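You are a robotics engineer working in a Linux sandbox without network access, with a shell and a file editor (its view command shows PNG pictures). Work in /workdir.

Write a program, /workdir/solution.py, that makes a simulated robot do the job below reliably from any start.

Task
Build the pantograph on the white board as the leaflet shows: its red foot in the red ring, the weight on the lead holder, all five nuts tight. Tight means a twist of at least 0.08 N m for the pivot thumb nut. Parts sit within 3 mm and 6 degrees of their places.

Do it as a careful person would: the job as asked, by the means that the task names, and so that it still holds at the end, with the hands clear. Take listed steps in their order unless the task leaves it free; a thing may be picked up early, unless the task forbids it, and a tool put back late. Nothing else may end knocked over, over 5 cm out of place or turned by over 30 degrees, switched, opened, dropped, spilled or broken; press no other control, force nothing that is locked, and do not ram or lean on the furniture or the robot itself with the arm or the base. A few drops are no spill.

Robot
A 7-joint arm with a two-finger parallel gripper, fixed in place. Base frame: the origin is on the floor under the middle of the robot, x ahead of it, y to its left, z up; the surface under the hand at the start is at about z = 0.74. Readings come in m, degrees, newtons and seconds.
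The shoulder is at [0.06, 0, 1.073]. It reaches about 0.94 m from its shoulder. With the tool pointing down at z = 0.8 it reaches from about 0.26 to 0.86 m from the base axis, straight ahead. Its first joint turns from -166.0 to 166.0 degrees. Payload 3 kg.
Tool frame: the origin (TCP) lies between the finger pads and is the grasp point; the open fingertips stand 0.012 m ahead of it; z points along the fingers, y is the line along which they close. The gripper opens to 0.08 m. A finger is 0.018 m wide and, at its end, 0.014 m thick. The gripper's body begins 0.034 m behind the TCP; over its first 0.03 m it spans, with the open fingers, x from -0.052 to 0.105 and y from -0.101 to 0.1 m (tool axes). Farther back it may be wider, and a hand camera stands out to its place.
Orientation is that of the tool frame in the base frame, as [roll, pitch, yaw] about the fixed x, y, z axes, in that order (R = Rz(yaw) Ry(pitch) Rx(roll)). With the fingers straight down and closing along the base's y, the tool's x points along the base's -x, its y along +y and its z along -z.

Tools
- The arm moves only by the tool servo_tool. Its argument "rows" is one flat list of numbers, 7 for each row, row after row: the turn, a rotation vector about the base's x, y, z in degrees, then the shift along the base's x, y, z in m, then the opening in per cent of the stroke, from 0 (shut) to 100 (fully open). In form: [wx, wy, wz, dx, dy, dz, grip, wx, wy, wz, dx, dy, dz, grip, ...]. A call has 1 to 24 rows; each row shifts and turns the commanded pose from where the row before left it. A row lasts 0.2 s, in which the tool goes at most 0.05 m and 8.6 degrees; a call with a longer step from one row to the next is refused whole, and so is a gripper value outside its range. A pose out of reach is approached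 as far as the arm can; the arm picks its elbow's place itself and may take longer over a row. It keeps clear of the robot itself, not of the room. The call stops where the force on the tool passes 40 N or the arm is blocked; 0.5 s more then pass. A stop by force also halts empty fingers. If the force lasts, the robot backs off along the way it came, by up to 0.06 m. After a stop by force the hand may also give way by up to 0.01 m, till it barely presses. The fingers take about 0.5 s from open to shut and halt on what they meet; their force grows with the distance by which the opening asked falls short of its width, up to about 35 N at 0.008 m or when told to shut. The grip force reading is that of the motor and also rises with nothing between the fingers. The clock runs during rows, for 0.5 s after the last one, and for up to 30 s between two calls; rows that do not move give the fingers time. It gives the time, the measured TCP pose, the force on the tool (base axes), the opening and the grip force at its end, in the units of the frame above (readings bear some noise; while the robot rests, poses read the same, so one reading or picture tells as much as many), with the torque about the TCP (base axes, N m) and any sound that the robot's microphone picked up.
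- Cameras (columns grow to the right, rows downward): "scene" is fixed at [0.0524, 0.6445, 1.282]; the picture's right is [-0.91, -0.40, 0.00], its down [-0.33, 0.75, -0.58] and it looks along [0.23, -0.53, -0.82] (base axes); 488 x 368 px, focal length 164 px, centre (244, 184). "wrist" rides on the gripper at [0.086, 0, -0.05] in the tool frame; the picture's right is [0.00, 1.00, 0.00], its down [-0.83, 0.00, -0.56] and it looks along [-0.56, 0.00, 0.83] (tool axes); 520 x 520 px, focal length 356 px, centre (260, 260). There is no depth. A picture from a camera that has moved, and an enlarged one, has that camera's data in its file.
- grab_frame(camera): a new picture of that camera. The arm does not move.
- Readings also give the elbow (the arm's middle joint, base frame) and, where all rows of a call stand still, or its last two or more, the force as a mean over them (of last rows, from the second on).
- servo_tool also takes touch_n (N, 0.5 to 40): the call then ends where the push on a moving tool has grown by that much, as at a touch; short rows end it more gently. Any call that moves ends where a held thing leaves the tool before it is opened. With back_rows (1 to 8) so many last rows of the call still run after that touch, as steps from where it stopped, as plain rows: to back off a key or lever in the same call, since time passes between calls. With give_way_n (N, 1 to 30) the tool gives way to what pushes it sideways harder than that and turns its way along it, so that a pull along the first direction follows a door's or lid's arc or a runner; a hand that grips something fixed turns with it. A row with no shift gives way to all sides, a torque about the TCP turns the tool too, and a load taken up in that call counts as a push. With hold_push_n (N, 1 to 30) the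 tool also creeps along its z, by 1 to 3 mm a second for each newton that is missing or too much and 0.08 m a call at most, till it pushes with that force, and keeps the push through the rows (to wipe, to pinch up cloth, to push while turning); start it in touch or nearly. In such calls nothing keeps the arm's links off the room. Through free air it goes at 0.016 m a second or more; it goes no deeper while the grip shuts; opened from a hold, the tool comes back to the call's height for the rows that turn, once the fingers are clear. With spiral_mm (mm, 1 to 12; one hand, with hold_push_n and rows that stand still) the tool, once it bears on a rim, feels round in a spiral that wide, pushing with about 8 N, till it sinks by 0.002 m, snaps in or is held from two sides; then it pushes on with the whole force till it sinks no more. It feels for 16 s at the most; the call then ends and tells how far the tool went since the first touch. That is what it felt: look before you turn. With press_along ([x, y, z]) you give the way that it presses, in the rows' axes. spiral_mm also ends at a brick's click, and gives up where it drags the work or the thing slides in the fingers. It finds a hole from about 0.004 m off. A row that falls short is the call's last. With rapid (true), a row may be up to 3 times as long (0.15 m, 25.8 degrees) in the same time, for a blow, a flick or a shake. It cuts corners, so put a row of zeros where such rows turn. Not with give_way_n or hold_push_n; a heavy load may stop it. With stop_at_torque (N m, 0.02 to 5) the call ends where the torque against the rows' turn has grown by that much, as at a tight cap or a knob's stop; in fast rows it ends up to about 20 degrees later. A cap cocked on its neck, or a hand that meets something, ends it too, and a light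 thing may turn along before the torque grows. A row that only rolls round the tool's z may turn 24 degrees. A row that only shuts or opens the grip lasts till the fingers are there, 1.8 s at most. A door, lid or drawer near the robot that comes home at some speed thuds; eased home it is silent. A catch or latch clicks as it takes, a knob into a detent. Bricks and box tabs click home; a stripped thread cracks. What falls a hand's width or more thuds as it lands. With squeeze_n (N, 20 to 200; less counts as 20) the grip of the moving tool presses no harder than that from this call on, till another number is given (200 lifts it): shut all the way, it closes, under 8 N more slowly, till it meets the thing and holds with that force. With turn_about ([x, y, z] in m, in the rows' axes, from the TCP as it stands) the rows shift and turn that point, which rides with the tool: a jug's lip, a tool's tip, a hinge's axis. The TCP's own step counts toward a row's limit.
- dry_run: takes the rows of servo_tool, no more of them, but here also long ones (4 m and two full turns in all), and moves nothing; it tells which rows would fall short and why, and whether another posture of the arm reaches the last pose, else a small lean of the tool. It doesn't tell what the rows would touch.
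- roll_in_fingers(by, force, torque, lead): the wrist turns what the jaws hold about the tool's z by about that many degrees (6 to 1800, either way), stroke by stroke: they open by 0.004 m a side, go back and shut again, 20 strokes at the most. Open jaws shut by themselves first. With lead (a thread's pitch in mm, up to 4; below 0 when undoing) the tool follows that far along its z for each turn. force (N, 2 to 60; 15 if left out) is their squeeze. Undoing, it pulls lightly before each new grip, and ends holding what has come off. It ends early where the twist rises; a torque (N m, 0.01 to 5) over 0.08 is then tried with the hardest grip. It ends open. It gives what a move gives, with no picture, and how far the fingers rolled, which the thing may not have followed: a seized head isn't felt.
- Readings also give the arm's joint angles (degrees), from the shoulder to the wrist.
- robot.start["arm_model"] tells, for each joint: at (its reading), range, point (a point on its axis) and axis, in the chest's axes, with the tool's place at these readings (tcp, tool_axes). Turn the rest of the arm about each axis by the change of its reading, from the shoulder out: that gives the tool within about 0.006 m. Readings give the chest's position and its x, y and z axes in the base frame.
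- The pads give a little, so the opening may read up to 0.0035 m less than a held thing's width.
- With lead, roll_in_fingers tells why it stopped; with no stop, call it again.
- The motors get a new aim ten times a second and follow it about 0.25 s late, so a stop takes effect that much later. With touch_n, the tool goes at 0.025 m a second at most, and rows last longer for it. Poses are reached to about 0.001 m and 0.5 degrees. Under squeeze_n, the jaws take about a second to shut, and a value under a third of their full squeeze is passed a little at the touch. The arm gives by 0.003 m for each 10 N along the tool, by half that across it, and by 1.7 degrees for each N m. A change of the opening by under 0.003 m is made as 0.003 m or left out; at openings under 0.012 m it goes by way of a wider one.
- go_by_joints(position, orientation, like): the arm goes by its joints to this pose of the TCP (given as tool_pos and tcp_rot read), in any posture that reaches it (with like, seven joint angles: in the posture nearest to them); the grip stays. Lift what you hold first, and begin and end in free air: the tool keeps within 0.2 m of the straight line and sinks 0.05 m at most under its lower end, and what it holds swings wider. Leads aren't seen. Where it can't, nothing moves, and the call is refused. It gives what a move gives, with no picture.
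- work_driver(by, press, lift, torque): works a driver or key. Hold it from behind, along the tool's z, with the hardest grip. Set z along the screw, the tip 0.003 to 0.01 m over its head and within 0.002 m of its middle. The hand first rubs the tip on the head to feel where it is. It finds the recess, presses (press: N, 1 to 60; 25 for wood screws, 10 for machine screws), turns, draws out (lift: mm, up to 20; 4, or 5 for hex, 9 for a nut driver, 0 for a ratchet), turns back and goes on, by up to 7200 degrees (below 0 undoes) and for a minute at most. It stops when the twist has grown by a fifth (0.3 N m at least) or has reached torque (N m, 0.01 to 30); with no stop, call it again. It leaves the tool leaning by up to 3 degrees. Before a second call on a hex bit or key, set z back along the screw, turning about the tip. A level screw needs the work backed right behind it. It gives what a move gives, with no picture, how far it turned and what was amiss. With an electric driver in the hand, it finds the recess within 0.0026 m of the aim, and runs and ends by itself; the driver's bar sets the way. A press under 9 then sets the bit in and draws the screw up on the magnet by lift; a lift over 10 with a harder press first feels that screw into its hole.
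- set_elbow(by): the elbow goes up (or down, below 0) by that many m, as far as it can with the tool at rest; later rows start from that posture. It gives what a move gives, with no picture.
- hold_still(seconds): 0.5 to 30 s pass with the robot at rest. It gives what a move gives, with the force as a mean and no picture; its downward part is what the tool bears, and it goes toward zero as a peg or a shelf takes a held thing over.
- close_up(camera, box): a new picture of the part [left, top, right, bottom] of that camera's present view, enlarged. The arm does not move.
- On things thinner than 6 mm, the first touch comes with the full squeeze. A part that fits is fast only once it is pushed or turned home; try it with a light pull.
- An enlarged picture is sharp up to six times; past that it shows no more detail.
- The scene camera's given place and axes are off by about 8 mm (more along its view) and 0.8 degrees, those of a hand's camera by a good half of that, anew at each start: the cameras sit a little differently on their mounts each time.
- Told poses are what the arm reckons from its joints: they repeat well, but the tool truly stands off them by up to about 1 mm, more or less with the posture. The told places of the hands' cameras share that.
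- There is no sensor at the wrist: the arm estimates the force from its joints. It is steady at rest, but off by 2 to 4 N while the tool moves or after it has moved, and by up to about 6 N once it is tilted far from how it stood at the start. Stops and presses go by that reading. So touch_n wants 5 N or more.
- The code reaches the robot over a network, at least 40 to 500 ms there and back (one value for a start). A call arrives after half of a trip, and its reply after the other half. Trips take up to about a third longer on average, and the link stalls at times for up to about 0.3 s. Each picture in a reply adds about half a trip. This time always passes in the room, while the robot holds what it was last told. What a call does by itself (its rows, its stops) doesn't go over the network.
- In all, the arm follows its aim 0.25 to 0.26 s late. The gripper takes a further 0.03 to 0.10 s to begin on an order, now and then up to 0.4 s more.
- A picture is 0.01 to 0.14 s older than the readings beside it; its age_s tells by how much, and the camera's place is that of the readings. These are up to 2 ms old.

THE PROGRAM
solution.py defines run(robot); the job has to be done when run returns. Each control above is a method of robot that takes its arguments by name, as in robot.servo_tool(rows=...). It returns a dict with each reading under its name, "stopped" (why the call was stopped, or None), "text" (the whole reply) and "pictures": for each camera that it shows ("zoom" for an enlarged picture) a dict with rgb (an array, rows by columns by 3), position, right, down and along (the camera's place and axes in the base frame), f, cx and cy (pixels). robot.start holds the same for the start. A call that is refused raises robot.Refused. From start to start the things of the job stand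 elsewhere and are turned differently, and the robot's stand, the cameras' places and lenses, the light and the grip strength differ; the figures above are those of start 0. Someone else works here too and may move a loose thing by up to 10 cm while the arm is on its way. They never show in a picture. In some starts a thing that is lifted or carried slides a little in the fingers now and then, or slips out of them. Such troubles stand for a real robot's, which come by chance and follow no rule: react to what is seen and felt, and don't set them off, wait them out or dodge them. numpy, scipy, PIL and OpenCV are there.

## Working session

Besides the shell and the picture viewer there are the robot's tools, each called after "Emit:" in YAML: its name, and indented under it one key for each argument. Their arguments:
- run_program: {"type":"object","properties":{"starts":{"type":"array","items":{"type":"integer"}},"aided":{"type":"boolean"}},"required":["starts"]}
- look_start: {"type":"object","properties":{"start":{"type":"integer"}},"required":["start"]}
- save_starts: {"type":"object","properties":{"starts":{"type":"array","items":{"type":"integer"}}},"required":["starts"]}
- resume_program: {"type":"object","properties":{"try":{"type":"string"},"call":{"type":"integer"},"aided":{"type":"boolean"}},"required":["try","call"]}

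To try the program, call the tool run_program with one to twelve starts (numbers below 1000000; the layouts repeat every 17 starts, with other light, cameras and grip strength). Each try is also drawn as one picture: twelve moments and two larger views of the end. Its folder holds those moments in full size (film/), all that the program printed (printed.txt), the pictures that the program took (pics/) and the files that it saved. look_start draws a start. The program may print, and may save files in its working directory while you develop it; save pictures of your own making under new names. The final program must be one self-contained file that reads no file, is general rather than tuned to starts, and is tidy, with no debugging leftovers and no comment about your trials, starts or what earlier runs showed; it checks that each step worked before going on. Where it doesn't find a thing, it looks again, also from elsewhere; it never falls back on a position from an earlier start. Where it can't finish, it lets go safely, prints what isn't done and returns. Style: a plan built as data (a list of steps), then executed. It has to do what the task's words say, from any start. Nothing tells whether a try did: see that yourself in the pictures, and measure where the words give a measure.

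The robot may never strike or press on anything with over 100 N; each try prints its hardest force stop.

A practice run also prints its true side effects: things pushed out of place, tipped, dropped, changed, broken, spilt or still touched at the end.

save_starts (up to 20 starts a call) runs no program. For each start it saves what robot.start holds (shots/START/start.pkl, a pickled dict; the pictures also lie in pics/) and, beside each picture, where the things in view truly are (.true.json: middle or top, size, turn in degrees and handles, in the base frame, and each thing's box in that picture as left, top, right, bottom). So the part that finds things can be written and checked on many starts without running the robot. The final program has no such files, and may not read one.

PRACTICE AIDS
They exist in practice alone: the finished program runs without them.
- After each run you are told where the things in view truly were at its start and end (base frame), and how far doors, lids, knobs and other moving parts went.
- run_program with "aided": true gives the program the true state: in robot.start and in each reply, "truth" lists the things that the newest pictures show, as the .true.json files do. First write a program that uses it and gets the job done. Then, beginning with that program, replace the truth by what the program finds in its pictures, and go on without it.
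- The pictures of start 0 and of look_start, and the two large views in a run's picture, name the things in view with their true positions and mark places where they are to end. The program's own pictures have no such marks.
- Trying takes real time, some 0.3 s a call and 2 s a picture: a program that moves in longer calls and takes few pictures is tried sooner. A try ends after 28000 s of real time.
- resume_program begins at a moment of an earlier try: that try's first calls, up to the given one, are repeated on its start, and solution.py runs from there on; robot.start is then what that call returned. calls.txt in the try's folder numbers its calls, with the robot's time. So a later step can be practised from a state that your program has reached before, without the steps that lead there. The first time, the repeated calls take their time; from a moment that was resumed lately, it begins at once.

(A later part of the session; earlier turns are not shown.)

View /workdir/tmp/ends_final.png

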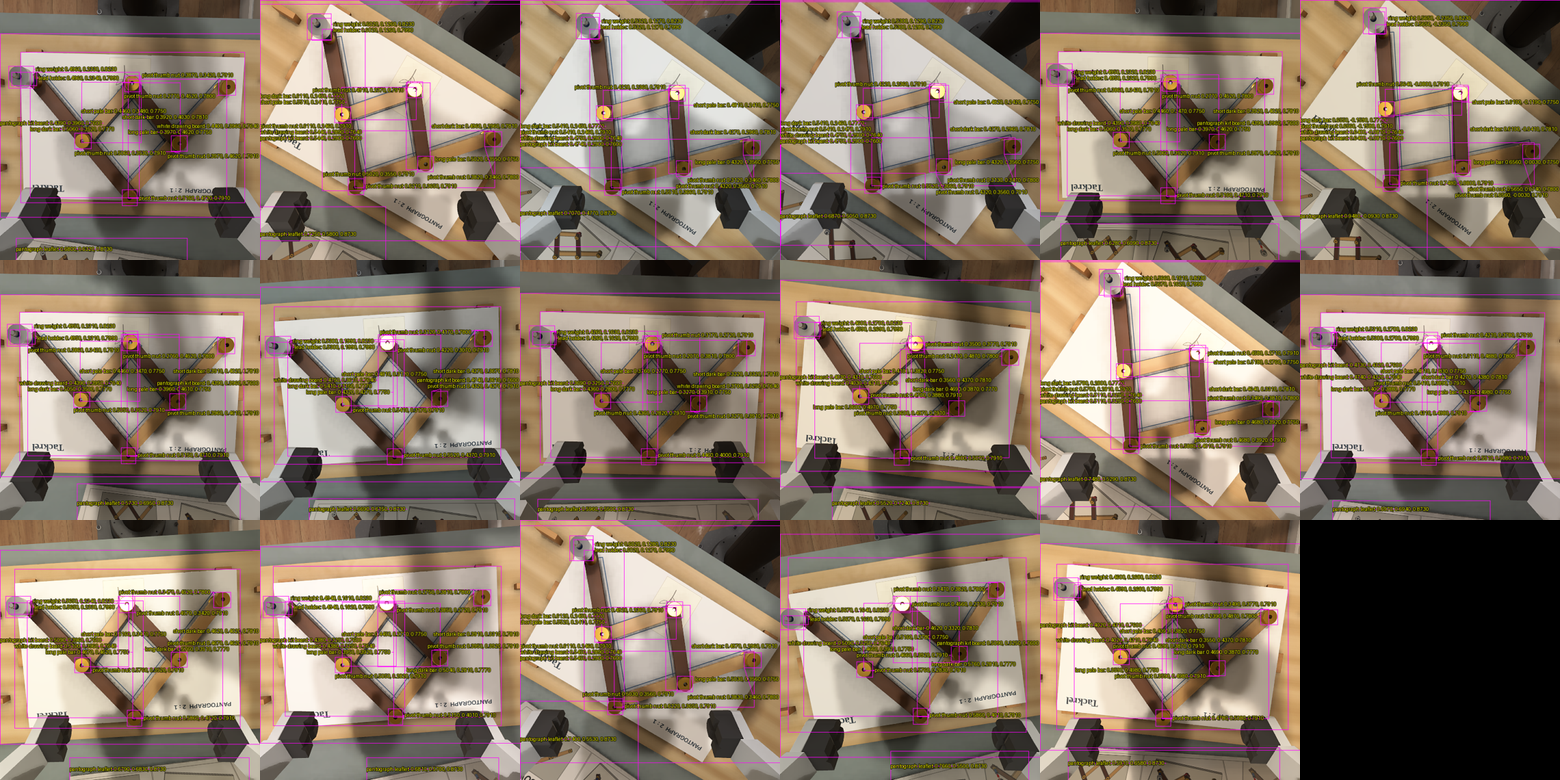

